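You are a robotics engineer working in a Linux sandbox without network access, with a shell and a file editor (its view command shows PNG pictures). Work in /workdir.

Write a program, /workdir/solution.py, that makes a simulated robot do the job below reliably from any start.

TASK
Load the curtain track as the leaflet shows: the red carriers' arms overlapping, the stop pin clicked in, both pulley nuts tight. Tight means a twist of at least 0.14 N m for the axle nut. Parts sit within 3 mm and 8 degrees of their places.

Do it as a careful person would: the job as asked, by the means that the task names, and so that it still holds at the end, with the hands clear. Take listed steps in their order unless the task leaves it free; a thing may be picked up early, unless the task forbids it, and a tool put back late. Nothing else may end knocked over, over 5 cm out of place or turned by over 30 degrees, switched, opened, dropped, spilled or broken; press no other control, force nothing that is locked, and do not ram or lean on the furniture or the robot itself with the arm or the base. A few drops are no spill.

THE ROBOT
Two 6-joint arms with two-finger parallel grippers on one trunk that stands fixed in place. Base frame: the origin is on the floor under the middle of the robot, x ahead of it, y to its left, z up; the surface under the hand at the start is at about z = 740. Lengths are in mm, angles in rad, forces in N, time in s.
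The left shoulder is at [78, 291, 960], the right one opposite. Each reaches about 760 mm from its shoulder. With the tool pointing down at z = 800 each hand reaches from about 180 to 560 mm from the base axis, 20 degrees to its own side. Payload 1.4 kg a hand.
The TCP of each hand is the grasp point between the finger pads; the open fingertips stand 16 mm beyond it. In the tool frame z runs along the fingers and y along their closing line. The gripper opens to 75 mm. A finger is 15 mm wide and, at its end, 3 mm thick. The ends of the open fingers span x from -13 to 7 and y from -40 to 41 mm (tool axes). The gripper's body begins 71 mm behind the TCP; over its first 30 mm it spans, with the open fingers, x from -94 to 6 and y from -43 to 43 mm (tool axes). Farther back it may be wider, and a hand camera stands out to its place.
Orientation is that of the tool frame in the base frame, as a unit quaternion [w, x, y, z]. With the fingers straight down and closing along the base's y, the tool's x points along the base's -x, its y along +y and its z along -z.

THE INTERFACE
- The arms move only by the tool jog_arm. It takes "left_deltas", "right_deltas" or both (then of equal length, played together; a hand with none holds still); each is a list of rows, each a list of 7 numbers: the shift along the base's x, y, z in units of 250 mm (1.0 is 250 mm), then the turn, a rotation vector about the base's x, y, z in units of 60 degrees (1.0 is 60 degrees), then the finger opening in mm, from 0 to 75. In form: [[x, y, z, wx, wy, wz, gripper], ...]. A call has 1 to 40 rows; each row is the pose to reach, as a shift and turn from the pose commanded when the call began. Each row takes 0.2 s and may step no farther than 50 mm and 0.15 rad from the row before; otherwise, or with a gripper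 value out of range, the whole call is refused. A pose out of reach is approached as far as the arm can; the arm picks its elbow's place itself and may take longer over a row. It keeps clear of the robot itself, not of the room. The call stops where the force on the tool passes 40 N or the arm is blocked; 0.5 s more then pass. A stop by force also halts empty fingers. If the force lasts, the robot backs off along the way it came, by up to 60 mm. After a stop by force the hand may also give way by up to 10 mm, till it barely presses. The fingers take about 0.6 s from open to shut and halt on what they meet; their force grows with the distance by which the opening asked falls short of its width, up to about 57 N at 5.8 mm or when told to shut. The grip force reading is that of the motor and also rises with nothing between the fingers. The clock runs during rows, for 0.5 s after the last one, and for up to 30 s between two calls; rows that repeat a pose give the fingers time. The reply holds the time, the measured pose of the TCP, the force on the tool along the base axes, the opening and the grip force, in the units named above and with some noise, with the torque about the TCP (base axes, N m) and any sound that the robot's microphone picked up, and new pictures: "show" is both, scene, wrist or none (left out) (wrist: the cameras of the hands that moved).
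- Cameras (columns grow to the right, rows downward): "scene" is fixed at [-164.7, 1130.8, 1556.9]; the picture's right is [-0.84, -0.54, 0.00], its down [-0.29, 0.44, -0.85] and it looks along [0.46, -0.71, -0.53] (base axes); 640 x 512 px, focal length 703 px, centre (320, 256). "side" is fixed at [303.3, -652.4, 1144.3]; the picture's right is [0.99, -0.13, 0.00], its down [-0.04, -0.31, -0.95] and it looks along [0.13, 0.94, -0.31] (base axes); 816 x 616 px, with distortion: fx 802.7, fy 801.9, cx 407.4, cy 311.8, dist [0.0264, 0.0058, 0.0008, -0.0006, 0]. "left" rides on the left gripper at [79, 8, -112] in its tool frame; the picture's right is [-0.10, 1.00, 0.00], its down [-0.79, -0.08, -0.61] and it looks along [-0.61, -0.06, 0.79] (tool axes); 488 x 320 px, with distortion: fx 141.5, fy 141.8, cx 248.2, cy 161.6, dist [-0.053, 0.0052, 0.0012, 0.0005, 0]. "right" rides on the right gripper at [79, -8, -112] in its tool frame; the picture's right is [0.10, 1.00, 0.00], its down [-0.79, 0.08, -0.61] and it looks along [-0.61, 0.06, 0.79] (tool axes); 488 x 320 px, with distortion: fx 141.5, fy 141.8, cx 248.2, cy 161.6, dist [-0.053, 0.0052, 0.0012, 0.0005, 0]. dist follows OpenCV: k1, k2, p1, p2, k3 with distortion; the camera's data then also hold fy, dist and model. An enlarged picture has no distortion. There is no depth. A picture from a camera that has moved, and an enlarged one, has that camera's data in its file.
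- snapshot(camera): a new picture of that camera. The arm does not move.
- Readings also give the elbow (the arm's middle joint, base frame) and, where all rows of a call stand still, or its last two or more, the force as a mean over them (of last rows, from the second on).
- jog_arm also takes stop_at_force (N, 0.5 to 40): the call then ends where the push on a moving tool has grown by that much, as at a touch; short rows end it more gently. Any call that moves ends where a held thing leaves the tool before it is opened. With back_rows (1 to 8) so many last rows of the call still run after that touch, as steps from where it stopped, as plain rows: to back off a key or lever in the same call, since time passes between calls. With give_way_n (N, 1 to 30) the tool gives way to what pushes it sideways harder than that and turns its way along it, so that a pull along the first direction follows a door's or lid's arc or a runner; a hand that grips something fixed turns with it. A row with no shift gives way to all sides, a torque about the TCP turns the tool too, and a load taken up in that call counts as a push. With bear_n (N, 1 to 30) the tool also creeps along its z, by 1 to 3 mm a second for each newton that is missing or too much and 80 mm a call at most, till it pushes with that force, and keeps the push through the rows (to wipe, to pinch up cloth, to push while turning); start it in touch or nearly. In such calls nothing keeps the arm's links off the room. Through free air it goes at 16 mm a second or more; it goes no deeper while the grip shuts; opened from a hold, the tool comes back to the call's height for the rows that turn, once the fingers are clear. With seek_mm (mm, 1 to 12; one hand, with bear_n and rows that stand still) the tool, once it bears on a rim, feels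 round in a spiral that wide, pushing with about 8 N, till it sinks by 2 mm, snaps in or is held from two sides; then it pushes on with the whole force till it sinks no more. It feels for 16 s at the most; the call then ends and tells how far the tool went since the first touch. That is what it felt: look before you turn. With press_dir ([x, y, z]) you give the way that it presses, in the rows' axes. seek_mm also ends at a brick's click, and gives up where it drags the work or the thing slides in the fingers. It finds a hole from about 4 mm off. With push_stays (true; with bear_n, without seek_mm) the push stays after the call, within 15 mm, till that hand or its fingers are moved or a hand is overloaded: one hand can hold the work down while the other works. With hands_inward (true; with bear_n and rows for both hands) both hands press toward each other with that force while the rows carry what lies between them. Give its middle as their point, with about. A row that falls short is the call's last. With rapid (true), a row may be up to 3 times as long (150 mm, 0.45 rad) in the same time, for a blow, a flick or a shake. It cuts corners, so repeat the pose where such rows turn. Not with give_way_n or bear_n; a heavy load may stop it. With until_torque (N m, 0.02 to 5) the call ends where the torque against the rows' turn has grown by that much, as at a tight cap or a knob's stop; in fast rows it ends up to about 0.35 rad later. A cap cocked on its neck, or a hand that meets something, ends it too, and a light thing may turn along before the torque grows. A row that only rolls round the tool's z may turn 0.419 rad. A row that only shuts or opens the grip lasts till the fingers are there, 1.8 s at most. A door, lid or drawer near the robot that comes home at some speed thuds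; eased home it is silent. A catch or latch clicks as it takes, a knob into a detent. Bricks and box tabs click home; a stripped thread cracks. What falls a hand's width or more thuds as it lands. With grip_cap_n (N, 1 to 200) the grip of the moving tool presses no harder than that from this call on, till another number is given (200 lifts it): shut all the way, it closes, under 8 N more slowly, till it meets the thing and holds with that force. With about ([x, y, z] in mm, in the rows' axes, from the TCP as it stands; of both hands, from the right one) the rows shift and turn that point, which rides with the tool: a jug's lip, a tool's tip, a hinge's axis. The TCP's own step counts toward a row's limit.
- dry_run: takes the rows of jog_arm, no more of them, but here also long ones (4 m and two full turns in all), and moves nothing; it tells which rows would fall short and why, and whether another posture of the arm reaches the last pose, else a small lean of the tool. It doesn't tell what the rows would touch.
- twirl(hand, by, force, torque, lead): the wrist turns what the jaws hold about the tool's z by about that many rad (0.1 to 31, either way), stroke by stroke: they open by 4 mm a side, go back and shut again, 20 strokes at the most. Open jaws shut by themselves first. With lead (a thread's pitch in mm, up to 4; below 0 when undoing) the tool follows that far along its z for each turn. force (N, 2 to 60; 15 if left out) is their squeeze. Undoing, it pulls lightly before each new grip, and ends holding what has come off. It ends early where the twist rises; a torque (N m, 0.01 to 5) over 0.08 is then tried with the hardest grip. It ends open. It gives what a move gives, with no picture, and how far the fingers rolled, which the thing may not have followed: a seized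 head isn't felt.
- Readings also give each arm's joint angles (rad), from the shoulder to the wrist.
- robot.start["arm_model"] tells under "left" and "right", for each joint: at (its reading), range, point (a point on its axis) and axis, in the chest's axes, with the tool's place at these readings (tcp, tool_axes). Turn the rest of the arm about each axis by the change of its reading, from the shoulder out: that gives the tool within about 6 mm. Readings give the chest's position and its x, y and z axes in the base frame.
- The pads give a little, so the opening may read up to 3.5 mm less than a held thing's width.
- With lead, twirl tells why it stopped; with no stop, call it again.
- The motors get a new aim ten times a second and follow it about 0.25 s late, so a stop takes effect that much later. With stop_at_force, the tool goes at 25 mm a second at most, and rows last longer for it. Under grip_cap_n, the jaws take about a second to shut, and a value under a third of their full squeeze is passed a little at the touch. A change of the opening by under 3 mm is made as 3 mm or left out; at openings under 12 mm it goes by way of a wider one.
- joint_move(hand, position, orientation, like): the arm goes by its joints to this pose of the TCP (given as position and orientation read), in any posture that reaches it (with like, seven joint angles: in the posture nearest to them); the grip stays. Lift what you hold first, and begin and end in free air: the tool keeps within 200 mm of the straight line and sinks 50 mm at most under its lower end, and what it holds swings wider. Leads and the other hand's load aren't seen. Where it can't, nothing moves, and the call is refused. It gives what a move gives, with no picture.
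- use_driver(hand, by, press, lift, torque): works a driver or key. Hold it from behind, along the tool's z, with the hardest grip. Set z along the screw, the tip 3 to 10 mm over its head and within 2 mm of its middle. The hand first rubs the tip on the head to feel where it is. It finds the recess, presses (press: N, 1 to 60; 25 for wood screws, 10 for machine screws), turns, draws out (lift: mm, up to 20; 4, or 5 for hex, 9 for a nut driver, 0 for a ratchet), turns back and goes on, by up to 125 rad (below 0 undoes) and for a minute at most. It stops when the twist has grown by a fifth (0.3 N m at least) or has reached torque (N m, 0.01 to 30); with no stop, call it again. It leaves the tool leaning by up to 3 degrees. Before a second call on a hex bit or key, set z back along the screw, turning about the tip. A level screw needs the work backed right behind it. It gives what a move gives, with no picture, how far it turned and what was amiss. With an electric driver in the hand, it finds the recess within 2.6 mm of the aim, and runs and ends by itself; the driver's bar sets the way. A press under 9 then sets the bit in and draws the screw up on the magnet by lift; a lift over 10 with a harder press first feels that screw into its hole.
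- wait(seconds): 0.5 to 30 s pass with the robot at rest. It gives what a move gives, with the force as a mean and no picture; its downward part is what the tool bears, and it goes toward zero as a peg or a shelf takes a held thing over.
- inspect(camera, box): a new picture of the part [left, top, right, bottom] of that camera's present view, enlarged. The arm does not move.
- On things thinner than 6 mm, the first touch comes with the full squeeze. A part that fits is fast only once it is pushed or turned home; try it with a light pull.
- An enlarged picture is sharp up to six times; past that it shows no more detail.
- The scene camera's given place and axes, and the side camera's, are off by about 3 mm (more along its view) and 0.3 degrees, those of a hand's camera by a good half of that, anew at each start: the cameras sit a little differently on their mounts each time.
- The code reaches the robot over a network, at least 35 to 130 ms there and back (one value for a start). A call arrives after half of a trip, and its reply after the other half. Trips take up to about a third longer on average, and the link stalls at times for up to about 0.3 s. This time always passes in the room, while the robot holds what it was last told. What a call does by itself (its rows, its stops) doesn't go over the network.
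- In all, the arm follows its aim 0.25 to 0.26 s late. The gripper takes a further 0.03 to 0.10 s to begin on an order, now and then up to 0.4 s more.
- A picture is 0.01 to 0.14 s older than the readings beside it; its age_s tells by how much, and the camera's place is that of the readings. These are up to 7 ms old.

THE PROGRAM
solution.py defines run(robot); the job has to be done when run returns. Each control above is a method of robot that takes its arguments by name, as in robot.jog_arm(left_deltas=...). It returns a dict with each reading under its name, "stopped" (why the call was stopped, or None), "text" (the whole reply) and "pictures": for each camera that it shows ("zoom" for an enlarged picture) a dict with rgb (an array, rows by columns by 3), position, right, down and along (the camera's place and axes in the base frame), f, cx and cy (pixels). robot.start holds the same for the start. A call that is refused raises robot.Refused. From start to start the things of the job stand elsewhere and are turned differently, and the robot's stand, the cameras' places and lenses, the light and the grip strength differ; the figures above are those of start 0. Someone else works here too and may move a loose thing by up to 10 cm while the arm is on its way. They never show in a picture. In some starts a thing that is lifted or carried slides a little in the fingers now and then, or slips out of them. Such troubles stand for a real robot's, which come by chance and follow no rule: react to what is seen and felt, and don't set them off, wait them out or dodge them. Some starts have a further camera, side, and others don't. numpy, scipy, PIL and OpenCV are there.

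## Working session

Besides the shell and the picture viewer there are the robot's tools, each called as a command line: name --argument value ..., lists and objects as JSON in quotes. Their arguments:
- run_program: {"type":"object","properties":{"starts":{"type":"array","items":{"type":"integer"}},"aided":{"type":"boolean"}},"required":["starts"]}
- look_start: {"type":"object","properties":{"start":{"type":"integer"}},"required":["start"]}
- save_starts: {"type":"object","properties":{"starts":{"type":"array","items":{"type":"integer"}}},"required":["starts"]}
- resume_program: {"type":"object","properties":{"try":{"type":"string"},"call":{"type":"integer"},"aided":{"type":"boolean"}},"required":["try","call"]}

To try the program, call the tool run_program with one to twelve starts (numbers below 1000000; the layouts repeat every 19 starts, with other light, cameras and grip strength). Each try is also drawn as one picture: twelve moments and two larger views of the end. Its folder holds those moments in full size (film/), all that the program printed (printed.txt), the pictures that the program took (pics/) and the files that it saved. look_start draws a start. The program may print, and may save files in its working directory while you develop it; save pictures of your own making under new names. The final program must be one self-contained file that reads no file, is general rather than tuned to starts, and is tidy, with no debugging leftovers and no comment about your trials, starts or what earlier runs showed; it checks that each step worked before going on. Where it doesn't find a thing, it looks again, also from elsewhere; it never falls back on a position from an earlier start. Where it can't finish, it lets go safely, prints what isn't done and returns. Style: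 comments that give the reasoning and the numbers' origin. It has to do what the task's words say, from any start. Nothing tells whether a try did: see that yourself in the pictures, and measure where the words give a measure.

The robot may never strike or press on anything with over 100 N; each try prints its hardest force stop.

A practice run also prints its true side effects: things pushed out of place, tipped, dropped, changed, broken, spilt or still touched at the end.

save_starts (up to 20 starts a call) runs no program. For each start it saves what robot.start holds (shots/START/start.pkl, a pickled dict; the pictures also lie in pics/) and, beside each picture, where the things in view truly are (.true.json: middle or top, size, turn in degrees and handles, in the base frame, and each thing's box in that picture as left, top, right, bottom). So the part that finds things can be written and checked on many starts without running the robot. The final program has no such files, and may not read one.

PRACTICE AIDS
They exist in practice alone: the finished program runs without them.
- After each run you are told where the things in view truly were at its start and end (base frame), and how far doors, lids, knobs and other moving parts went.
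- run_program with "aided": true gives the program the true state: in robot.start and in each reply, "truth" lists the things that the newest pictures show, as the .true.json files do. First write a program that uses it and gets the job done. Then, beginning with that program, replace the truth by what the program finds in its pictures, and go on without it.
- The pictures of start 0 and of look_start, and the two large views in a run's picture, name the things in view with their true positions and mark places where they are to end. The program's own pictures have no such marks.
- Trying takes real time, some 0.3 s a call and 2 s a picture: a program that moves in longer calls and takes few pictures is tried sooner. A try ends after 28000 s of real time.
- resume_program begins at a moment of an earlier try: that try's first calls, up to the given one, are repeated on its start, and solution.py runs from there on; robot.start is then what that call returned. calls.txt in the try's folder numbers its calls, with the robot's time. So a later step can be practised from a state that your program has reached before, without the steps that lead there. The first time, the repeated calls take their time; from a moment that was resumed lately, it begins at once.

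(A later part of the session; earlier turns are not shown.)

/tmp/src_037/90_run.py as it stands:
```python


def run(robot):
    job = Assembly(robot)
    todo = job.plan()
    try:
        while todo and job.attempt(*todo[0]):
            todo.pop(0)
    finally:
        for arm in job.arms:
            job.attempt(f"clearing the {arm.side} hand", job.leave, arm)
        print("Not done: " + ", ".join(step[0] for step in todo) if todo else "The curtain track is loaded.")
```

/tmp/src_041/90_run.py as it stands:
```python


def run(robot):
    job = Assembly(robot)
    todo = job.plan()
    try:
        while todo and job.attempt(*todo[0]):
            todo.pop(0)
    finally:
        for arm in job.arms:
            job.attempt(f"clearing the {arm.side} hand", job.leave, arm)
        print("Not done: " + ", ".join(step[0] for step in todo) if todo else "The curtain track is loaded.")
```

```bash
cd /workdir && cat src/40_arm.py; cat /tmp/r5.py /tmp/f5.py /tmp/st.py; cat tools/harness.py
```

```text
# ---------------------------------------------------------------------------------------------
# An arm: its kinematics, where its hand truly is, and how to move it in spite of friction
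# ---------------------------------------------------------------------------------------------

class Failure(Exception):
    """A step did not work."""


def tool(heading, lean):
    """The hand with its fingers closing level and their tips leaning out towards the heading."""
    return pose(turn=(0, 0, heading)) @ pose(turn=(0, np.pi - lean, 0))


class Chain:
    """The six joints as the arm's model tells them."""

    def __init__(self, model, chest):
        limits = np.array(model["range"], float)
        self.real = limits[:, 1] > limits[:, 0]  # one of the seven readings belongs to no joint
        self.low, self.high = limits[self.real].T
        self.low[2] = 0.24  # here the elbow is straight
        self.rest = np.array(model["at"], float)[self.real]
        self.points = np.array(model["point"], float)[self.real] + chest
        self.axes = unit(np.array(model["axis"], float)[self.real])
        self.tool = pose(np.add(model["tcp"], chest), turn_of(np.array(model["tool_axes"], float).T))

    def frames(self, q):
        """The tool's pose, and a point and the direction of each joint's axis."""
        T, points, axes = np.eye(4), [], []
        for point, axis, angle in zip(self.points, self.axes, q - self.rest):
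            points.append(apply(T, point))
            axes.append(T[:3, :3] @ axis)
            step = pose(turn=axis * angle)
            step[:3, 3] = point - step[:3, :3] @ point
            T = T @ step
        return T @ self.tool, np.array(points), np.array(axes)

    def pose(self, q):
        return self.frames(q)[0]

    def jacobian(self, q, point=(0, 0, 0)):
        T, points, axes = self.frames(q)
        return np.r_[np.cross(axes, apply(T, point) - points).T, axes.T]

    def solve(self, target, q, bias=lambda elbow: np.zeros(3)):
        """The joint angles near q for the target, and by how far they miss it; bias shifts the tool."""
        lever = np.array([1, 1, 1, 200, 200, 200])  # mm that a radian counts for
        for _ in range(40):
            T, J = self.pose(q), self.jacobian(q)
            miss = lever * np.r_[target[:3, 3] - T[:3, 3] - bias(q[2]), turn_of(target @ inv(T))]
            if np.linalg.norm(miss) < 0.01:
                break
            J[:3, 2] += (bias(q[2] + 0.01) - bias(q[2])) / 0.01
            J *= lever[:, None]
            step = np.linalg.solve(J.T @ J + 20 * np.eye(6), J.T @ miss)
            ahead = np.clip(q + step * min(1, 0.4 / abs(step).max()), self.low, self.high)
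            if abs(ahead - q).max() < 1e-6:
                break
            q = ahead
        return q, np.linalg.norm(miss)

    def weight_torques(self, q):
        """Roughly what each joint bears (N m): 1 kg at the elbow, 1.3 at the wrist, 0.8 in the hand."""
        T, points, axes = self.frames(q)
        masses = ((2, 1.0, points[2]), (4, 1.3, points[4]), (5, 0.8, points[5] + 55 * T[:3, 2]))
        return sum(kg * 9.81e-3 * (np.cross(at - points, (0, 0, -1)) * axes).sum(1) * (np.arange(6) <= last)
                   for last, kg, at in masses)


class Calibration:
    """A Kalman filter for what parts the true hand from the readings; the hand camera feeds it."""

    # Six numbers a row, with their spread (mm, rad) before anything has been seen.
    SPREAD = np.array([[8, 8, 3, 0.004, 0.004, 0.02],              # the arm's base against the table
                       [0.03, 0.03, 0.03, 0.04, 0.04, 0.06],       # each joint's zero
                       [1e-4, 0.002, 0.003, 0.008, 0.008, 0.008],  # its sag for a N m
                       [0.003, 1e-4, 1e-4, 0.002, 0.002, 0.002],   # its play
                       [1, 1, 1, 0.003, 0.003, 0.003],             # the hand on the wrist
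                       *np.full((3, 6), 3),                        # shifts in x, y, z at six bends of the elbow
                       [2.5, 2.5, 2.5, 0.006, 0.006, 0.006]])      # the rest, which any move may change
    BENDS = np.linspace(0.3, 2.3, 6)
    PIVOT = pose((550, 200, TABLE_Z))

    def __init__(self, chain):
        self.chain = chain
        self.state = np.zeros(self.SPREAD.shape)
        self.covariance = np.diag(self.SPREAD.ravel() ** 2)

    @property
    def first_play(self):
        return max(-self.state[3, 0], 0)

    def joint_errors(self, q, drag, state):
        zero, sag, play = state[1:4]
        torques = self.chain.weight_torques(q)
        # Weight presses a link to one end of its play; the first link bears none and trails its motor.
        return zero + sag * torques + play * np.r_[drag, np.tanh(20 * torques[1:])]

    def ends(self, state):
        """The errors at the two ends of the chain: of its base, and of the hand on its wrist."""
        return self.PIVOT @ from_six(state[0]) @ inv(self.PIVOT), from_six(state[4] + state[8])

    def bias(self, state):
        """The hand's shift as a smooth function of the elbow's bend."""
        return lambda elbow: state[5:8] @ np.exp(-4 * (elbow - self.BENDS) ** 2)

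    def hand(self, q, drag, state=None):
        """The true hand's pose at these readings."""
        state = self.state if state is None else state
        base, wrist = self.ends(state)
        true = q + self.joint_errors(q, drag, state)
        return base @ shifted(self.chain.pose(true), self.bias(state)(true[2])) @ wrist

    def joints(self, hand, seed):
        """The readings at which the true hand has this pose, and by how far (mm) they miss it."""
        base, wrist = self.ends(self.state)
        true, miss = self.chain.solve(inv(base) @ hand @ inv(wrist), seed, self.bias(self.state))
        q = true
        for _ in range(2):
            q = true - self.joint_errors(q, 0, self.state)
        return q, miss

    def slopes(self, q, drag, T):
        """How a thing at T seems shifted and turned, in its own axes, for an error in each number."""
        seen_from = inv(T) @ self.hand(q, drag)
        nudges = 0.01 * self.SPREAD.ravel()
        return np.array([to_six(seen_from @ inv(self.hand(q, drag, self.state + nudge.reshape(-1, 6))) @ T)
                         for nudge in np.diag(nudges)]).T / nudges

    def learn(self, q, drag, T, doubt, fit):
        """Takes in that a thing believed at T (with this covariance) was seen as in the fit."""
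        in_hand = inv(self.hand(q, drag)) @ fit.T
        before, change = self.state, np.zeros(self.state.size)
        for _ in range(3):  # the first errors are too large for one linear step
            G = self.slopes(q, drag, T)
            miss = to_six(inv(T) @ self.hand(q, drag) @ in_hand) + G @ change
            change = self.covariance @ G.T @ np.linalg.solve(G @ self.covariance @ G.T + doubt, miss)
            self.state = before + change.reshape(-1, 6)
        information = np.linalg.solve(np.eye(6) + fit.information @ doubt, fit.information)
        self.covariance = np.linalg.inv(np.linalg.inv(self.covariance) + G.T @ information @ G)
        return self.hand(q, drag) @ in_hand

    def distrust(self):
        """What was learned may be off by a centimetre, as after the links have bent under a load."""
        self.covariance[6:12, 6:12] += np.diag(0.2 * self.SPREAD[1]) ** 2

    def forget(self, share):
        """After a move, the part of the error that no model tells is that much less known."""
        keep = np.ones(self.state.shape)
        keep[-1] = np.sqrt(1 - share)
        self.state = self.state * keep
        self.covariance = self.covariance * np.outer(keep, keep)
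        self.covariance[-6:, -6:] += max(share, 0.3) * np.diag(self.SPREAD[-1] ** 2)


class Arm:
    """One arm with its fingers and camera. Poses are those of the true hand, not of its readings."""

    # Measured by small moves and by pressing on the table: how far friction leaves each joint behind
    # its command (rad; turning backward, then forward), the scatter of that, and its stiffness (N m / rad).
    FRICTION = np.array([[3.6, 18, 11, 8, 6, 8.5], [3.6, 14, 9, 6.5, 6.5, 7.5]]) * 1e-3
    SCATTER = np.array([2.5, 2, 5, 5, 2.3, 2.3]) * 1e-3
    STIFFNESS = np.array([80, 80, 80, 13, 13, 13])
    SPARE = np.array([0.1, 0.1, 0.25, 0.1, 0.1, 0.1])  # kept from the joints' ends, for corrections and pushes
    PLAY = 0.003  # rad that the first motor turns before its link follows

    def __init__(self, robot, side):
        self.robot, self.side = robot, side
        self.chain = Chain(robot.start["arm_model"][side], np.array(robot.start["chest position"], float))
        self.calibration = Calibration(self.chain)
        self.q = np.array(robot.start[side + "_joint angles"], float)[self.chain.real]
        self.drag = 0.0  # where in its play the first joint is, from -1 to 1
        self.heard = ""  # the sounds picked up so far
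        self.calibrated, self.in_step = False, False
        self.read(robot.start)
        self.lens = View(robot.start["pictures"][side])
        self.mount = inv(self.reading) @ self.lens.T
        self.command, self.asked_opening = self.reading, 75.0

    def read(self, reply):
        w, *xyz = reply[self.side + "_orientation"]
        self.reading = pose(reply[self.side + "_position"], Rotation.from_quat([*xyz, w]).as_rotvec())
        self.force = np.array(reply[self.side + "_contact_force"], float)  # DEV
        self.torque = np.array(reply[self.side + "_wrist_torque"], float)
        self.opening = reply[self.side + "_opening"]
        self.heard += reply.get("heard") or ""
        # The pose is read far more finely than the joint angles, so they are worked out from it.
        q = self.chain.solve(self.reading, np.array(reply[self.side + "_joint angles"], float)[self.chain.real])[0]
        self.drag = np.clip(self.drag + (q[0] - self.q[0]) / self.PLAY, -1, 1)
        self.calibration.forget(min(1, 2 * abs(q - self.q).max()))
        self.q = q

    @property
    def hand(self):
        return self.calibration.hand(self.q, self.drag)

    def joints_for(self, hand, spare=1.0):
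        """The joint angles for a pose of the true hand; None if it is out of easy reach."""
        q, miss = self.calibration.joints(hand, self.q)
        room = np.minimum(q - self.chain.low, self.chain.high - q)
        return q if miss < 0.1 and (room > spare * self.SPARE).all() else None

    def nearest(self, hand):
        """A pose in free air, if need be turned about the fingertips till the arm reaches it."""
        easy = pose(hand[:3, 3]) @ tool(heading_of(hand[:3, 3] - self.chain.points[0]), 45 * DEG)
        choices = (between(hand, easy, share) for share in np.linspace(0, 1, 11))
        return next((T for T in choices if self.joints_for(T, spare=0.3) is not None), hand)

    def way(self, A, B):
        """Waypoints from A to B: straight, or as the joints go where a straight way leaves the reach."""
        if all(self.joints_for(between(A, B, share), spare=0.1) is not None for share in np.linspace(0.1, 0.9, 9)):
            return [B]
        ends = [self.calibration.joints(T, self.q)[0] for T in (A, B)]
        return [self.calibration.hand(q, 0) for q in np.linspace(*ends, 7)[1:]]

    def synchronise(self):
        """Rows count from the commanded pose, which no reading tells; a joint move sets it outright."""
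        x, y, z, w = Rotation.from_matrix(self.reading[:3, :3]).as_quat().tolist()
        self.command = self.reading
        try:
            self.read(self.robot.joint_move(hand=self.side, position=self.reading[:3, 3].tolist(),
                                            orientation=[w, x, y, z], like=np.insert(self.q, 2, 0).tolist()))
            self.in_step = True
        except self.robot.Refused:  # as with a joint at its end; the reading has to do for one more move
            self.in_step = False

    def send(self, rows, openings=None, **options):
        """Commands these joint angles and openings, one row every 0.2 s."""
        plan = [(self.command, self.asked_opening)]
        for q, opening in zip(rows, np.broadcast_to(self.asked_opening if openings is None else openings, len(rows))):
            A, B = plan[-1][0], self.chain.pose(q)
            step = to_six(inv(A) @ B)
            # A row may step by 50 mm and 0.15 rad, and a call may have 40 rows.
            pieces = 1 + int(max(np.linalg.norm(step[:3]) / 49, np.linalg.norm(step[3:]) / 0.145))
            plan += [(between(A, B, (i + 1) / pieces), opening) for i in range(pieces)]
        for first in range(1, len(plan), 40):
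            batch = plan[first:first + 40]
            deltas = [np.r_[(T[:3, 3] - self.command[:3, 3]) / 250, turn_of(T @ inv(self.command)) / (60 * DEG),
                            opening].tolist() for T, opening in batch]
            reply = self.robot.jog_arm(**{self.side + "_deltas": deltas}, **options)
            self.read(reply)
            self.command, self.asked_opening = batch[-1]
            if reply["stopped"] or "out of reach" in reply["text"] or not self.in_step:
                self.synchronise()
            if reply["stopped"]:
                raise Failure(f"the {self.side} arm was stopped: {reply['stopped']}")

    def rows_for(self, hands):
        """Joint angles for these poses in turn; the first motor has to run ahead by its play."""
        rows, q, drag, play = [], self.q, self.drag, self.calibration.first_play
        link = q[0] - play * drag
        for hand in hands:
            q, miss = self.calibration.joints(hand, q)
            if miss > 8:
                raise Failure(f"the {self.side} arm cannot follow its path")
            if abs(q[0] - link) > 6e-4:
                drag, link = np.sign(q[0] - link), q[0]
            rows.append(np.r_[link + play * drag, q[1:]])
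        return np.array(rows)

    def lead(self, way):
        """How far the commands have to run ahead of joints that turn these ways (-1 to 1)."""
        return way * np.where(way < 0, *self.FRICTION)

    def bearing(self, q, down):
        """What has to be added to the commands for the hand to bear down with this force (N)."""
        return -down * 1e-3 * self.chain.jacobian(q)[2] / self.STIFFNESS

    def move(self, *waypoints, speed=170.0, opening=None, down=0.0):
        """Goes straight from pose to pose, slowing at each, and ends about 2 mm from the last."""
        hands = []
        for A, B in zip([self.hand, *waypoints], waypoints):
            # A turn counts with a lever of 260 mm, which keeps a row at full speed under its 0.15 rad.
            length = max(np.linalg.norm(B[:3, 3] - A[:3, 3]), 260 * np.linalg.norm(turn_of(inv(A) @ B)))
            strides = np.r_[0.4, np.ones(int(length / (0.2 * speed) + 0.2)), 0.4]
            hands += [between(A, B, share) for share in np.cumsum(strides) / strides.sum() if length > 0.01]
        rows = self.rows_for(hands or waypoints)
        leads = self.lead(np.tanh(np.diff(rows, axis=0, prepend=[self.q]) / 0.002))
        self.send([q + lead + self.bearing(q, down) for q, lead in zip(rows, leads)], opening)
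        note("  move", len(rows), self.hand[:3, 3] - waypoints[-1][:3, 3], self.force)  # DEV

    def aim(self, hand, tolerance, point=(0, 0, 9), tries=8):
        """Nudges the hand towards a pose close by, until a point of it is within tolerance (x, y, z).

        A joint that is started sticks again at a chance place, so only those few are started whose
        help is worth their scatter.
        """
        scale = 1 / np.r_[tolerance, np.full(3, 2 * DEG)]
        boost = np.zeros(6)
        for _ in range(tries):
            miss = scale * np.r_[apply(hand, point) - apply(self.hand, point), turn_of(hand @ inv(self.hand))]
            if abs(miss[:3]).max() < 1:
                break
            J = scale[:, None] * self.chain.jacobian(self.q, point)
            choices = [used * np.linalg.lstsq(J * used, miss, rcond=1e-6)[0] for used in grid(*[(0, 1)] * 6)[1:]]
            scatter = ((J * self.SCATTER) ** 2).sum(0)
            step = min(choices, key=lambda s: ((J @ s - miss) ** 2).sum() + scatter[s != 0].sum())
            before, way = self.q, np.sign(step)
            self.send([before + step + self.lead(way) + way * boost])
            boost = np.where((self.q - before) * way < 0.4 * abs(step), boost + 0.002, 0)
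        note("  aim", _, apply(self.hand, point) - apply(hand, point), self.force)  # DEV

    def fingers(self, opening, force=None):
        """Opens or shuts the fingers while the arm stays where it is, pushing on nothing."""
        cap = {"grip_cap_n": force} if force else {}
        # A row that moves only the fingers lasts till they are there; a grip gets time to build up.
        self.send([self.q] * (4 if force else 2), [self.asked_opening] + [opening] * (3 if force else 1), **cap)
        note("  fingers", opening, self.opening)  # DEV

    def picture(self, points=None, margin=8.0):
        """A view from the hand camera: the whole, or enlarged to show the points with a margin (px)."""
        self.lens.T = self.hand @ self.mount
        if points is None:
            view = View(self.robot.snapshot(camera=self.side)["pictures"][self.side])
        else:
            view = enlarged(self.robot, self.side, self.lens, points, margin)
        view.T = self.lens.T
        return view

def run(robot):
    job = restore("035_start102", 757, robot)
    for p in job.parts: p.shape = p.kind.shape
    job.surveys = 1
    job.attempt("pulley", job.fit_pulley, 40.0)
    for arm in job.arms: job.attempt("x", job.leave, arm)
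import sys;sys.path.insert(0,'/tmp')
from f4 import *
for xy in [(13,339),(40,369.5),(28,356),(42,352),(-19,315),(22,370),(3,364),(22,327),(-16,341),(59,369),(0,345),(43,360),(50,335),(5,318)][int(sys.argv[1])::2]:
    r,b,p=setup(7,1);p.T=b.on_track(*xy,0);b.choose_part=lambda *a:p;t=time.time();o=io.StringIO()
    dev.note=lambda *a,**k:print(a[1],*[x.round().astype(int) for x in a[2:]]) if a[0]=='DRAG' else 0
    with contextlib.redirect_stdout(o):
        try: b.fetch(b.left,p.kind,ANY_HEADING,[38])
        except Failure as e: print(' FAIL',e)
    print(xy,' '.join(o.getvalue().split())[:190],min([x[1] for x in r.worst]+[9]),'%.0fs'%(time.time()-t),flush=True)
import sys;sys.path.insert(0,'/workdir/tools')
from replay import *
np.set_printoptions(precision=3,suppress=True,linewidth=160)
G=load('/workdir/solution.py');globals().update({k:v for k,v in G.items() if not k.startswith('__') and k not in('R',)})
def state(run,n):
    job=G['restore'](run,n,None)
    for p in job.parts: p.shape=p.kind.shape
    return job


# ---- development harness ----
import os, pickle, time, traceback
_S = dict(n=0, t=0.0, log=[], k=0, t0=time.time(), dir='.')
def _fmt(a):
    if isinstance(a, (float, np.floating)): return '%.2f' % a
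    if isinstance(a, np.ndarray) and a.ndim == 1: return '[' + ' '.join('%.1f' % x for x in a) + ']'
    return str(a)
def note(*a, fit=None, view=None):
    name = ''
    if fit is not None or view is not None:
        os.makedirs(_S['dir'] + '/fits', exist_ok=True); ims = []
        for o in getattr(fit, 'outlines', []):
            im = o.view.rgb.astype(np.uint8).copy(); w = o.misses(fit.T, 1)[1]
            for p, ww in zip(o.view.project(apply(fit.T, o.points)), w):
                cv2.circle(im, tuple(int(x) for x in np.round(p * 16)), 8, (255, 0, 255) if ww > .3 else (0, 255, 255), -1, cv2.LINE_AA, 4)
            ims.append(im)
        if view is not None: ims.append(view.rgb.astype(np.uint8))
        if ims:
            _S['k'] += 1; name = '#%d' % _S['k']
            h = max(i.shape[0] for i in ims)
            cv2.imwrite('%s/fits/%d.jpg' % (_S['dir'], _S['k']), np.hstack([np.pad(i, ((0, h - i.shape[0]), (0, 0), (0, 0)))[::-1 if i.shape[0] < 400 else 1, ::-1 if i.shape[0] < 400 else 1] for i in ims])[..., ::-1])
    with open(_S['dir'] + '/dev.txt', 'a') as f: print('%d %.0fs' % (_S['n'], _S['t']), *map(_fmt, a), name, file=f)
class _Robot:
    def __init__(s, r): s.__dict__.update(r=r, start=r.start, Refused=r.Refused)
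    def __getattr__(s, n):
        if n.startswith('__'): raise AttributeError(n)
        def call(**k):
            _freeze(); _S['n'] += 1
            try: r = getattr(s.r, n)(**k)
            except s.Refused as e:
                _S['log'].append((n, k, str(e))); note('REFUSED', n, e); raise
            _S['t'] = r.get('time', _S['t']); _S['last'] = r
            _S['log'].append((n, k, {**r, 'pictures': {c: {**p, 'rgb': None} for c, p in r.get('pictures', {}).items()}}))
            extra = [l for l in r['text'].splitlines() if not l.startswith(('time', 'left_', 'right_', 'chest', 'left joints', 'right joints', 'stops so far'))]
            if n in ('jog_arm', 'joint_move') and extra and k.get('show') is None: note('TEXT', ' | '.join(extra)[:400])
            return r
        return call
_SHAPES = {k: v for k, v in globals().items() if isinstance(v, (Shape, Kind))}
import io
def _freeze():
    class P(pickle.Pickler):
        def persistent_id(s, o):
            if isinstance(o, _Robot): return 'robot'
            if isinstance(o, type) and globals().get(o.__name__) is o and o.__module__ == Shape.__module__: return o.__name__
            if isinstance(o, (Shape, Kind)): return next(k for k, v in _SHAPES.items() if v is o)
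            if isinstance(o, np.ndarray) and o.size > 20000: return 'DEG'
    if 'job' in _S:
        f = io.BytesIO(); P(f).dump(_S['job']); _S.setdefault('states', {})[_S['n']] = f.getvalue()
def restore(run, n, robot):
    class U(pickle.Unpickler):
        def persistent_load(s, k): return robot if k == 'robot' else globals()[k]
    _S['job'] = U(io.BytesIO(pickle.load(open('/workdir/runs/%s/states.pkl' % run, 'rb'))[n])).load(); _S['n'] = n
    return _S['job']
_init = Bench.__init__
def _init2(s, *a): _init(s, *a); _S['job'] = s
Bench.__init__ = _init2
_run = run
def run(robot):
    cv2.setNumThreads(1)
    _S['log'].append(('start', {}, robot.start))
    try: _run(_Robot(robot))
    except Exception:
        note(traceback.format_exc()); print(traceback.format_exc()[-200:])
    finally:
        note('END real %.0f cpu %.0f' % (time.time() - _S['t0'], time.process_time()))
        if _S['dir'] == '.': pickle.dump(_S['log'], open('log.pkl', 'wb')); pickle.dump(_S.get('moves'), open('moves.pkl', 'wb')); _freeze(); pickle.dump(_S.get('states'), open('states.pkl', 'wb'))
for _n in ('tighten_nut',):
    if not hasattr(Assembly, _n): setattr(Assembly, _n, None)
```

```bash
cd /workdir && cat src/10_geom.py; cat src/90_run.py
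```

```text
"""Loads a curtain track: four gliders, two carriers, four gliders, stop pin, two pulleys, two nuts.

The arms are soft and their readings are off by millimetres and degrees, while the parts have about
a millimetre of play. So every place is reckoned from the track, and the hand's camera measures
track, fingers and part in one and the same picture, by fitting their known shapes to its edges.

The file builds up in layers: poses and shapes, fitting, spotting the loose parts, the arm, the
bench (what stands where), handling (finding, taking, carrying) and the steps of the leaflet.
Each step checks its result and raises Failure if that is wrong; it is then tried again from
wherever the part has got to.
"""

import copy
from collections import namedtuple
from functools import cached_property, lru_cache
from itertools import product

import cv2
import numpy as np
from scipy.spatial.transform import Rotation


# ---------------------------------------------------------------------------------------------
# Poses: 4 x 4 matrices, lengths in mm
# ---------------------------------------------------------------------------------------------

DEG = np.pi / 180


def unit(v):
    return v / np.maximum(np.linalg.norm(v, axis=-1, keepdims=True), 1e-12)


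def pose(shift=(0, 0, 0), turn=(0, 0, 0)):
    """The pose with this origin and this rotation vector."""
    T = np.eye(4)
    T[:3, :3] = cv2.Rodrigues(np.array(turn, float))[0]
    T[:3, 3] = shift
    return T


def upright(x, y, z, yaw=0.0):
    return pose((x, y, z), (0, 0, yaw))


def inv(T):
    U = np.eye(4)
    U[:3, :3] = T[:3, :3].T
    U[:3, 3] = -T[:3, :3].T @ T[:3, 3]
    return U


def apply(T, points):
    return np.asarray(points, float) @ T[:3, :3].T + T[:3, 3]


def turn_of(T):
    return Rotation.from_matrix(T[:3, :3]).as_rotvec()


def to_six(T):
    return np.r_[T[:3, 3], turn_of(T)]


def from_six(v):
    return pose(v[:3], v[3:])


def heading_of(v):
    return np.arctan2(v[1], v[0])


def yaw_of(T):
    return np.arctan2(T[1, 0] - T[0, 1], T[0, 0] + T[1, 1])


def tilt_of(T):
    return np.arccos(np.clip(T[2, 2], -1, 1))


def wrap(angle, period=2 * np.pi):
    return (angle + period / 2) % period - period / 2


def shifted(T, by):
    return pose(by) @ T


def above(T, height):
    return shifted(T, (0, 0, height))


def grid(*axes):
    """All combinations of the axes' values, one in each row."""
    return np.stack(np.meshgrid(*axes, indexing="ij"), -1).reshape(-1, len(axes))


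def steps(reach, step):
    """Values this step apart that cover -reach to reach."""
    count = int(np.ceil(reach / step - 1e-9))
    return np.arange(-count, count + 1) * step


def between(A, B, share):
    """The pose that lies this share of the straight way from A to B."""
    T = A @ pose(turn=share * turn_of(inv(A) @ B))
    T[:3, 3] = A[:3, 3] + share * (B[:3, 3] - A[:3, 3])
    return T


# ---------------------------------------------------------------------------------------------
# Shapes: unions of convex solids. They predict the edges in a picture and measure clearances.
# ---------------------------------------------------------------------------------------------

class Solid:
    """A convex body stretched over a stack of outlines with equally many corners.

    If it is curved, the edges between its sides show only as its silhouette. If it is not crisp,
    its form is only roughly known: it hides and obstructs, but its edges are not looked for.
    """

    def __init__(self, outlines, paint, curved=False, crisp=True):
        rings = np.array(outlines, float)
        ahead = np.roll(rings, -1, axis=1)
        count = rings.shape[1]
        self.rings, self.paint, self.crisp = rings, paint, crisp
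        self.centre, self.low, self.high = rings.mean((0, 1)), rings.min((0, 1)), rings.max((0, 1))
        self.radius = np.linalg.norm(rings - self.centre, axis=2).max()
        sides = unit(np.cross(ahead[1:] - rings[:-1], rings[1:] - ahead[:-1]))
        sides *= np.sign(((rings[:-1] - self.centre) * sides).sum(2, keepdims=True))
        caps = unit(np.cross(rings[[0, -1]], ahead[[0, -1]]).sum(1))
        caps *= np.sign(((rings[[0, -1], 0] - self.centre) * caps).sum(1, keepdims=True))
        self.normals = np.r_[sides.reshape(-1, 3), caps]
        self.offsets = (rings.reshape(-1, 3) @ self.normals.T).max(0)
        # An edge is its two ends and the normals of the two faces that meet in it.
        faces = np.r_[np.tile(caps[0], (1, count, 1)), sides, np.tile(caps[1], (1, count, 1))]
        around = np.stack([rings, ahead, faces[:-1], faces[1:]], 2).reshape(-1, 4, 3)
        along = np.stack([rings[:-1], rings[1:], sides, np.roll(sides, 1, axis=1)], 2).reshape(-1, 4, 3)
        self.edges = np.r_[around, along]
        self.smooth = np.r_[np.zeros(len(around), bool), np.full(len(along), curved)]

    def hit(self, eye, rays):
        """Which unit rays from the eye meet the solid, how far away, and the normal there."""
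        to_centre = self.centre - eye
        near = np.flatnonzero(to_centre @ to_centre - np.maximum(rays @ to_centre, 0) ** 2 < self.radius ** 2)
        if not len(near):
            return near, np.zeros(0), np.zeros((0, 3))
        slope = rays[near] @ self.normals.T + 1e-12
        reach = (self.offsets - self.normals @ eye) / slope
        entries = np.where(slope < 0, reach, -np.inf)
        enter, leave = entries.max(1), np.where(slope > 0, reach, np.inf).min(1)
        met = (enter < leave) & (enter > 0)
        return near[met], enter[met], self.normals[entries[met].argmax(1)]


class Shape:
    """Some solids, and the mouths of their bores as (outline, normal); these show but hide nothing."""

    def __init__(self, solids, holes=()):
        self.solids = solids
        self.low, self.high = np.min([s.low for s in solids], 0), np.max([s.high for s in solids], 0)
        self.corners = grid(*zip(self.low, self.high))
        edges = [s.edges for s in solids if s.crisp]
        smooth = [s.smooth for s in solids if s.crisp]
        self.first_hole = sum(map(len, edges))
        for rim, normal in holes:
            normals = np.tile(np.array(normal, float), (len(rim), 1))
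            edges.append(np.stack([rim, np.roll(rim, -1, axis=0), normals, normals], 1))
            smooth.append(np.zeros(len(rim), bool))
        edges, smooth = np.concatenate(edges), np.concatenate(smooth)
        # Long edges are cut up, so that each piece is nearly straight even in a distorted picture.
        pieces = np.maximum(1, np.ceil(np.linalg.norm(edges[:, 1] - edges[:, 0], axis=1) / 12)).astype(int)
        self.edge_of = np.repeat(np.arange(len(edges)), pieces)
        self.span = 1.0 / pieces[self.edge_of]
        self.begin = np.concatenate([np.arange(n) / n for n in pieces])
        self.edges, self.smooth = edges, smooth

    def on_edges(self, edge, share):
        ends = self.edges[edge]
        return ends[:, 0] + share[:, None] * (ends[:, 1] - ends[:, 0])

    @cached_property
    def skeleton(self):
        """Points all along the edges. Where two convex solids meet, an edge of one enters the other."""
        points = np.concatenate([np.linspace(a, b, int(np.linalg.norm(b - a) / 3) + 2)
                                 for solid in self.solids for a, b in solid.edges[:, :2]])
        return points[np.unique(np.round(points / 1.5), axis=0, return_index=True)[1]]

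    def lowest(self, T):
        return apply(T, self.skeleton)[:, 2].min()

    def resting(self, turn):
        """The pose in which the shape, so turned, touches the plane z = 0."""
        return pose((0, 0, -self.lowest(pose(turn=turn))), turn)

    def distance(self, points, enough):
        """How near the points come, at the least (negative inside); `enough` if they stay farther."""
        points = points[((points > self.low - enough) & (points < self.high + enough)).all(1)]
        for solid in self.solids if len(points) else ():
            near = points[((points > solid.low - enough) & (points < solid.high + enough)).all(1)]
            if len(near):
                enough = min(enough, (near @ solid.normals.T - solid.offsets).max(1).min())
        return enough


def rectangle(x0, x1, y0, y1, z):
    return [(x0, y0, z), (x1, y0, z), (x1, y1, z), (x0, y1, z)]


def box(xs, ys, zs, paint, crisp=True):
    return Solid([rectangle(*xs, *ys, z) for z in zs], paint, crisp=crisp)


def bevelled(half_x, half_y, cut_x, cut_y, z):
    """A rectangle with its corners cut off."""
    a, b, c, d = half_x, half_y, half_x - cut_x, half_y - cut_y
    return [(x, y, z) for x, y in ((a, d), (c, b), (-c, b), (-a, d), (-a, -d), (-c, -b), (c, -b), (a, -d))]


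def circle(radius, z, x=0.0, y=0.0, corners=40):
    angle = np.arange(corners) * 2 * np.pi / corners
    radius *= 1 + (np.pi / corners) ** 2 / 3  # so that the polygon has the circle's mean radius
    return np.c_[x + radius * np.cos(angle), y + radius * np.sin(angle), np.full(corners, float(z))]


def turned(profile, paint, x=0.0, y=0.0, crisp=True):
    """An upright body of revolution; the profile lists (radius, height)."""
    return Solid([circle(r, z, x, y) for r, z in profile], paint, curved=True, crisp=crisp)


def cast(bodies, eye, rays):
    """What each ray meets first among (shape, pose) bodies: distance, normal, paint, body's index."""
    depth, normal = np.full(len(rays), 1e9), np.zeros((len(rays), 3))
    paint, which = np.zeros(len(rays), int), np.full(len(rays), -1)
    for index, (shape, T) in enumerate(bodies):
        own_eye, own_rays = apply(inv(T), eye), rays @ T[:3, :3]
        for solid in shape.solids:
            met, distance, facing = solid.hit(own_eye, own_rays)
            if len(met):
                first = distance < depth[met]
                met = met[first]
                depth[met], normal[met] = distance[first], facing[first] @ T[:3, :3].T
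                paint[met], which[met] = solid.paint, index
    return depth, normal, paint, which


def tops(bodies, spots):
    """The highest point of the bodies over each spot that they cover."""
    sky = spots.mean(0) + (0, 0, 1e5)
    rays = unit(spots - sky)
    depth = cast(bodies, sky, rays)[0]
    return (sky + rays * depth[:, None])[depth < 1e6]


def clearance(shape, T, bodies, enough=12.0):
    """The narrowest gap between a posed shape and some (shape, pose) bodies, up to `enough`."""
    for other, U in bodies:
        relative = inv(T) @ U
        corners = apply(relative, other.corners)
        if (corners.min(0) < shape.high + enough).all() and (corners.max(0) > shape.low - enough).all():
            enough = shape.distance(apply(relative, other.skeleton), enough)
            enough = other.distance(apply(inv(relative), shape.skeleton), enough)
    return enough


def run(robot):
    """Takes the steps in their order, stops at one that cannot be done, and always clears the hands."""
    job = Assembly(robot)
    todo = job.plan()
    try:
        while todo and job.attempt(*todo[0]):
            todo.pop(0)
    finally:
        for arm in job.arms:
            job.attempt(f"clearing the {arm.side} hand", job.leave, arm)
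        print("Not done: " + ", ".join(step[0] for step in todo) if todo else "The curtain track is loaded.")
```

```bash
cd /workdir && cat src/70_job.py
```

```text
# ---------------------------------------------------------------------------------------------
# The steps of the leaflet
# ---------------------------------------------------------------------------------------------

class Assembly(Handling):
    """The job itself. Places are in the track's axes, headings and leans in degrees."""

    LEAN, PIN_LEAN = 38, 50  # degrees; the arms do not reach the track with less
    FRONT = -75.0       # in the track's x: a pulley's radius before its wooden feet
    EYE_GAP = 6.5       # so open, a finger stands midway between two eyes
    RUNNER_GAP = 0.7    # between the runners, measured on the leaflet's view from above
    PITCH = 1.25        # M8
    TWIST = 0.25        # N m: the 0.14 asked for, plus the up to 0.11 that a loose nut reads from joint friction

    def holding(self, part, x, y, z, heading=0.0, pitch=0.0):
        """The hand's pose that has its part upright at this place on the track, the hand so headed."""
        own = heading_of(part.in_hand[1, :3]) - np.pi / 2  # from the fingers' closing line in the part's axes
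        if part.kind in RUNNERS:
            own = np.pi * round(own / np.pi)
        turn = pose(turn=(pitch, 0, 0)) @ upright(0, 0, 0, heading * DEG - own)
        return self.on_track(x, y, z) @ turn @ inv(part.in_hand)

    def line_up(self, part, x, y, z, heading, tolerance):
        """Brings a held part to a place close by, in the air or in light touch, till the camera shows it there."""
        arm = part.holder
        arm.move(self.holding(part, x, y, z, heading), speed=30)
        for _ in range(3):
            arm.aim(self.holding(part, x, y, z, heading), (0.8 * tolerance, 0.8 * tolerance, 3), part.in_hand[:3, 3])
            if abs(self.look(part)[:2] - (x, y)).max() < tolerance:
                break

    def carry(self, part, x, y, z, heading, tolerance):
        """Carries a held part to just above a place on the track.

        The way leads along the track's front: what fell under or behind it would be out of reach.
        """
        arm, (from_x, from_y, _) = part.holder, self.place_of(part)
        if from_y > 0 and abs(y - from_y) > 120:
            for corner in (from_y, y) if from_x > self.FRONT else (y,):
                self.travel(arm, arm.nearest(self.holding(part, self.FRONT, corner, 70, heading)))
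        self.travel(arm, self.holding(part, x, y, z + 15, heading))
        self.look(part)
        self.line_up(part, x, y, z + 5, heading, tolerance)

    def fitted(self, kind, place):
        return next((part for part in self.parts if part.kind is kind and part.place == place), None)

    def over(self, part, heading, lean, height):
        """The hand's pose for a part that is in or on the track, so far above where it would grip."""
        return self.on_track(*self.place_of(part) + (0, 0, height)) @ part.kind.grip(heading, lean)

    def examine(self, arm, part, heading, lean, gap):
        """Measures a part that is in or on the track, from above it; gives its place."""
        self.make_room(arm)
        self.travel(arm, self.over(part, heading, lean, self.HOVER), opening=part.kind.width + gap)
        believed, (doubt, axis) = part.T, (IN_CHANNEL, 1) if part.kind in RUNNERS else (ON_AXIS, 2)
        for slid in (0, -7, 7, -14, 14):
            part.T = shifted(believed, slid * self.track[:3, axis])
            if self.sight_part(arm, part, doubt, 6):
                return self.place_of(part)
        part.T = believed
        if part.kind not in RUNNERS:  # it must have fallen off, and so will be searched for
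            self.parts.remove(part)
        raise Failure(f"the {part.kind.name} is not to be seen on the track")

    def take_again(self, arm, part, heading, lean, gap):
        """Grips a part that is in or on the track, but not yet as it should be."""
        self.examine(arm, part, heading, lean, gap)
        arm.aim(self.over(part, heading, lean, 28), (1.5, 0.8, 4))
        arm.move(self.over(part, heading, lean, 0), speed=30)
        self.grasp(arm, part, part.kind.width)
        self.look(part)

    # Gliders and carriers

    def load_runner(self, kind, headings, place):
        """Stands a glider or carrier on the ledge and slides it down the channel to its place."""
        arm, part = self.left, self.fitted(kind, place)
        if not part:
            part = self.fetch(arm, kind, headings, self.LEAN + np.array([0, -4, 4]))
            start = -part.shape.high[1] - 5
            self.carry(part, 0, start, FLOOR_Z, 0, tolerance=2)
            self.line_up(part, 0, start, FLOOR_Z - 1.5, 0, tolerance=1.4)
            arm.move(self.holding(part, 0, start + 22, FLOOR_Z - 2), speed=20)
            if self.look(part)[1] < start + 11:
                arm.move(self.holding(part, 0, start, FLOOR_Z), speed=30)
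                raise Failure(f"the {kind.name} caught on the track's mouth")
            part.place = place
        if part.holder:
            self.slide(part)
        self.check_runner(part)

    def slide(self, part):
        """Slides a held runner along the channel and leaves it at its place.

        Pushed by its tall eye, the foot tips and wedges under the lips; so it is held half way up its
        play of 1.5 mm and tilted a little the other way. Short moves keep a jam harmless.
        """
        arm = part.holder

        def riding(y, way):
            return self.holding(part, 0, y, FLOOR_Z + 1.3, pitch=way * 0.4 / (part.shape.high[1] - 3))

        y = self.place_of(part)[1]
        for count in range(24):
            way, rest = np.sign(part.place - y), abs(part.place - y)
            if rest < 0.9:
                break
            goal = y + way * min(40 if y > 15 else 20, rest)
            if rest > 5:
                arm.move(riding(goal, way), speed=50 if rest > 40 else 30)
            else:
                arm.aim(shifted(arm.hand, (goal - y) * self.track[:3, 1]), (3, 0.6, 3), part.in_hand[:3, 3])
            y = self.place_of(part)[1]
            jammed = abs(goal - y) > 10
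            if jammed:
                note("JAM")  # DEV
                arm.move(riding(self.look(part)[1] - 5 * way, way), speed=30)
            if jammed or rest < 80 or count % 2:
                y = self.look(part)[1]
        self.release(part, self.on_track(0, y, FLOOR_Z, yaw_of(inv(self.track) @ part.pose)), self.EYE_GAP)

    def check_runner(self, part):
        """Measures where a runner stands in the channel, and takes it again if it is not well within 3 mm."""
        for limit in (1.5, 1.5, 2.2):
            y = self.examine(self.left, part, 0, self.LEAN, self.EYE_GAP)[1]
            note("FINAL", part.place, self.place_of(part) - (0, part.place, 0))  # DEV
            if abs(y - part.place) < limit:
                return
            self.take_again(self.left, part, 0, self.LEAN, self.EYE_GAP)
            self.slide(part)
        raise Failure(f"the {part.kind.name} does not stay at its place")

    def check_runners(self):
        """Goes along the whole row, since the work on one runner or on the pin may nudge another."""
        for part in sorted((part for part in self.parts if part.kind in RUNNERS), key=lambda p: -p.place):
            if part.holder:
                self.slide(part)
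            self.check_runner(part)

    # The stop pin

    def pin_heading(self):
        """The fingers have to close across the track, as the pin's head all but touches the last glider."""
        home = self.on_track(0, PIN_HOLE_Y, PIN_HOME_Z)
        return next((h for h in (70, 65, 60, 55) if self.reaches(self.right, home @ PINS.grip(h, self.PIN_LEAN))), 50)

    def insert_pin(self, heading):
        """Lowers the pin through the slot, a little short of its hole so as to pass the last glider's eye."""
        arm, short = self.right, PIN_HOLE_Y - 3
        part, arm.heard = self.fetch(arm, PINS, ANY_HEADING, [self.PIN_LEAN]), ""
        self.carry(part, 0, short - 3, LIP_Z, heading, tolerance=1.2)
        self.line_up(part, 0, short, LIP_Z - 2, heading, tolerance=1.2)
        aside = 0.0
        for _ in range(3):
            arm.move(self.holding(part, aside, short, FLOOR_Z + 7, heading), speed=25)
            x, _, z = self.look(part)
            if z < LIP_Z - 5:
                part.place = PIN_HOLE_Y
                return part
            aside = -2 * np.sign(x)  # the slot leaves 1 mm a side; a tip that sits on one lip is drawn off it
        raise Failure("the pin did not pass the slot")

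    def press_pin(self, part, heading):
        """Bears down on the pin, harder each time, till its catch gives way and it jumps home by 7 mm."""
        arm, y = part.holder, PIN_HOLE_Y - 0.5  # under load the hand creeps ahead
        arm.fingers(0, 200)
        if self.place_of(part)[2] > FLOOR_Z - 2:
            self.line_up(part, 0, y, FLOOR_Z + 4, heading, tolerance=1.2)  # from here down the catch resists
            arm.move(self.holding(part, 0, y, FLOOR_Z + 1, heading), speed=20)
        *tip, z = self.look(part)
        unloaded = copy.deepcopy(arm.calibration)
        try:
            for force in range(4, 36, 4):  # the catch takes up to about 25 N; calls stop at 40
                if z > FLOOR_Z - 2 and np.linalg.norm(np.subtract(tip, (0, PIN_HOLE_Y))) > 2.1:
                    raise Failure("the pin stands beside its hole")  # the hole is 2 mm wider a side than the tip
                arm.move(self.holding(part, 0, y, z - 1, heading), speed=20, down=force)
                *tip, z = self.look(part)
                if z < PIN_HOME_Z + 1.5 and ("snap" in arm.heard or force > 25):
                    break
        finally:
            arm.calibration = unloaded  # what it has learned meanwhile is how the links bend
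        arm.move(self.holding(part, 0, y, z, heading), speed=20)
        self.release(part, self.on_track(0, PIN_HOLE_Y, z), gap=10)

    def fit_pin(self):
        """Inserts the pin, presses it home and looks whether its head has stayed down on the lips."""
        arm, heading = self.right, self.pin_heading()
        part = self.fitted(PINS, PIN_HOLE_Y) or self.insert_pin(heading)
        if not part.holder:
            self.take_again(arm, part, heading, self.PIN_LEAN, gap=10)
        self.press_pin(part, heading)
        if self.examine(arm, part, heading, self.PIN_LEAN, gap=10)[2] > PIN_HOME_Z + 1.1:
            raise Failure("the pin has not clicked in")
        note("PIN", self.place_of(part))  # DEV

    # Pulleys and nuts

    def headings_at(self, kind, y, z):
        """The headings from which the left hand can hold a part on this axle."""
        seat = self.on_track(AXLE_X, y, z)
        headings = [heading for heading in range(-50, 60, 5)
                    if self.left.joints_for(seat @ kind.grip(heading, self.LEAN), spare=1.5) is not None]
        if not headings:
            raise Failure("the axle is out of reach")
        return headings

    def fit_pulley(self, y):
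        """Lowers a pulley over the thin stud, centres it anew, and lowers it over the axle's shoulder."""
        arm, part, heading = self.left, self.fitted(PULLEYS, y), np.mean(self.headings_at(PULLEYS, y, FLOOR_Z))
        if not part:
            part = self.fetch(arm, PULLEYS, ANY_HEADING, [self.LEAN])
            self.carry(part, AXLE_X, y, STUD_TOP_Z, heading, tolerance=1.5)
        elif not part.holder:
            self.take_again(arm, part, heading, self.LEAN, gap=12)
        self.line_up(part, AXLE_X, y, SHOULDER_Z - 1, heading, tolerance=1.0)
        if self.place_of(part)[2] > STUD_TOP_Z - 3:
            raise Failure("the pulley did not go over the stud")
        part.place = y
        arm.move(self.holding(part, AXLE_X, y, FLOOR_Z, heading), speed=25)
        self.release(part, self.on_track(AXLE_X, y, FLOOR_Z), gap=12)
        if self.examine(arm, part, heading, self.LEAN, gap=12)[2] > FLOOR_Z + 2:
            raise Failure("the pulley is not down on its axle")
        note("PULLEY", self.place_of(part))  # DEV

    def start_nut(self, y):
        """Centres a nut on its stud's tip, where it drops on by 4 mm, and turns it under a light push."""
        arm = self.left
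        part = self.fetch(arm, NUTS, ANY_HEADING, [self.LEAN])
        middle = np.mean(self.headings_at(NUTS, y, STUD_TOP_Z))
        self.carry(part, AXLE_X, y, STUD_TOP_Z + 1, middle, tolerance=1.0)
        for _ in range(4):
            self.line_up(part, AXLE_X, y, STUD_TOP_Z - 2.5, middle, tolerance=1.2)
            if abs(self.place_of(part)[:2] - (AXLE_X, y)).max() < 1.2:
                break
            self.line_up(part, AXLE_X, y, STUD_TOP_Z + 6, middle, tolerance=1.0)
        arm.move(self.holding(part, AXLE_X, y, STUD_TOP_Z - 4, middle - 20), speed=60, down=4)
        z = self.look(part)[2]
        if z > STUD_TOP_Z - 3:
            raise Failure("the nut did not catch its thread")
        part.holder, part.place, part.T = None, y, self.on_track(AXLE_X, y, z)
        arm.fingers(NUTS.width + 12)
        return part

    def stroke(self, part, first, last):
        """Grips a nut anew and turns it from one heading to another; True if that has made it tight."""
        arm = self.left

        def grip():  # deeper than on the table, as long as the pulley leaves room for the fingertips
            return self.over(part, first, self.LEAN, np.clip(SHOULDER_Z - self.place_of(part)[2], -2, 0))

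        arm.move(grip())
        if not self.sight_part(arm, part, ON_AXIS, 6):
            raise Failure("the nut is not between the fingers")
        arm.aim(grip(), (1.8, 2, 1.5), tries=5)
        self.pinch(arm, part, NUTS.width, 40)
        # Near its seat the nut is turned in steps of 6 degrees, and the twist is read after each.
        seating = self.place_of(part)[2] < SHOULDER_Z + self.PITCH / 2
        axle, start, twists = self.on_track(AXLE_X, part.place, 0), arm.hand, []
        for angle in np.linspace(0, last - first, 2 + seating * (first - last) // 6)[1:]:
            arm.move(axle @ upright(0, 0, 0, angle * DEG) @ inv(axle) @ start, down=2)
            twists.append(arm.torque[2])
            tight = sum(twist > self.TWIST for twist in twists) == 2
            if tight:
                break
        note("STROKE", np.array(twists) * 100, self.place_of(part)[2])  # DEV
        arm.fingers(NUTS.width + 12)
        return tight

    def sees_nut(self, y, heading):
        """Whether a good part of a seated nut shows to a hand so headed, past the runners' eyes."""
        seat, runners = self.on_track(AXLE_X, y, SHOULDER_Z), [p.body for p in self.parts if p.kind in RUNNERS]
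        eye = (seat @ NUTS.grip(heading, self.LEAN) @ self.left.mount)[:3, 3]
        met = cast(runners, eye, unit(apply(seat, circle(NUT_RADIUS, DISC_HEIGHT)) - eye))[3]
        return (met < 0).mean() > 0.3

    def fit_nut(self, y):
        """Runs a nut down stroke by stroke; the hand has to lean here, so its wrist alone cannot turn it."""
        part = self.fitted(NUTS, y) or self.start_nut(y)
        # Looking from both ends of the stroke calibrates the arm there.
        last = min(self.headings_at(NUTS, y, SHOULDER_Z))
        self.examine(self.left, part, last, self.LEAN, gap=12)
        first = max(self.headings_at(NUTS, y, SHOULDER_Z), key=lambda heading: (self.sees_nut(y, heading), heading))
        self.examine(self.left, part, first, self.LEAN, gap=12)
        turns = 1.5 * (STUD_TOP_Z - SHOULDER_Z) / self.PITCH
        if not any(self.stroke(part, first, last) for _ in range(int(turns * 360 / (first - last)))):
            raise Failure("the nut does not come tight")

    def plan(self):
        """The leaflet's steps, each as what it is called, a method and its arguments."""
        todo, edge = [], CHANNEL_LENGTH
        # The second carrier goes in turned round, so that the two arms point at each other and overlap.
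        train = [(GLIDERS, (0, 180))] * 4 + [(CARRIERS, (0,)), (CARRIERS, (180,))] + [(GLIDERS, (0, 180))] * 4
        for number, (kind, headings) in enumerate(train, 1):
            half = kind.shape.high[1]
            edge -= self.RUNNER_GAP + 2 * half
            todo.append((f"runner {number} (a {kind.name})", self.load_runner, kind, headings, edge + half))
        todo += [("stop pin", self.fit_pin), ("runners' places behind the pin", self.check_runners)]
        todo += [(f"pulley {number}", self.fit_pulley, y) for number, y in enumerate(AXLE_YS, 1)]
        todo += [(f"axle nut {number}", self.fit_nut, y) for number, y in enumerate(AXLE_YS, 1)]
        return [("finding the track", self.begin), *todo, ("last check of the runners' places", self.check_runners)]

    def begin(self):
        """Finds the track, moving the hands about if they hide it; in a second round a part of it will do."""
        for least, (back, inward, up) in product((0.6, 0.45), ((0, 0, 0), (0, 230, 0), (80, -120, 100))):
            for arm in self.arms:
                rest = self.rest(arm)
                arm.move(arm.nearest(shifted(rest, (-back, -inward * np.sign(rest[1, 3]), up))))
            if self.find_track(least):
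                return
        raise Failure("the track is not to be seen")

    def attempt(self, what, step, *arguments):
        """Tries a step several times; each one goes on from wherever the part then is."""
        note("STEP", what)  # DEV
        for _ in range(8):
            try:
                self.check_hands()
                step(*arguments)
                return True
            except (Failure, self.robot.Refused, ValueError) as trouble:  # the last is a fit that ran away
                print(f"{what}: {trouble}")
                note("FAILURE", trouble)  # DEV
        return False

    def check_hands(self):
        """Forgets a part that has left the fingers, and opens fingers that were shut in vain."""
        for arm in self.arms:
            arm.synchronise()
            part = self.held_by(arm)
            if part:
                arm.fingers(0, self.HOLD)
                if arm.opening < 3:
                    part.T, part.holder = part.pose, None
                    if part.place is None:
                        self.parts.remove(part)
            if not self.held_by(arm) and arm.asked_opening == 0:
                arm.fingers(min(75, arm.opening + 8))

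    def leave(self, arm):
        """Sets down what a hand still holds and takes the hand away."""
        part = self.held_by(arm)
        if part and part.place is None:
            self.set_down(part, part.kind.headings)
        elif part:
            self.release(part, part.pose, self.EYE_GAP)
        if self.track is not None:
            self.park(arm)
```

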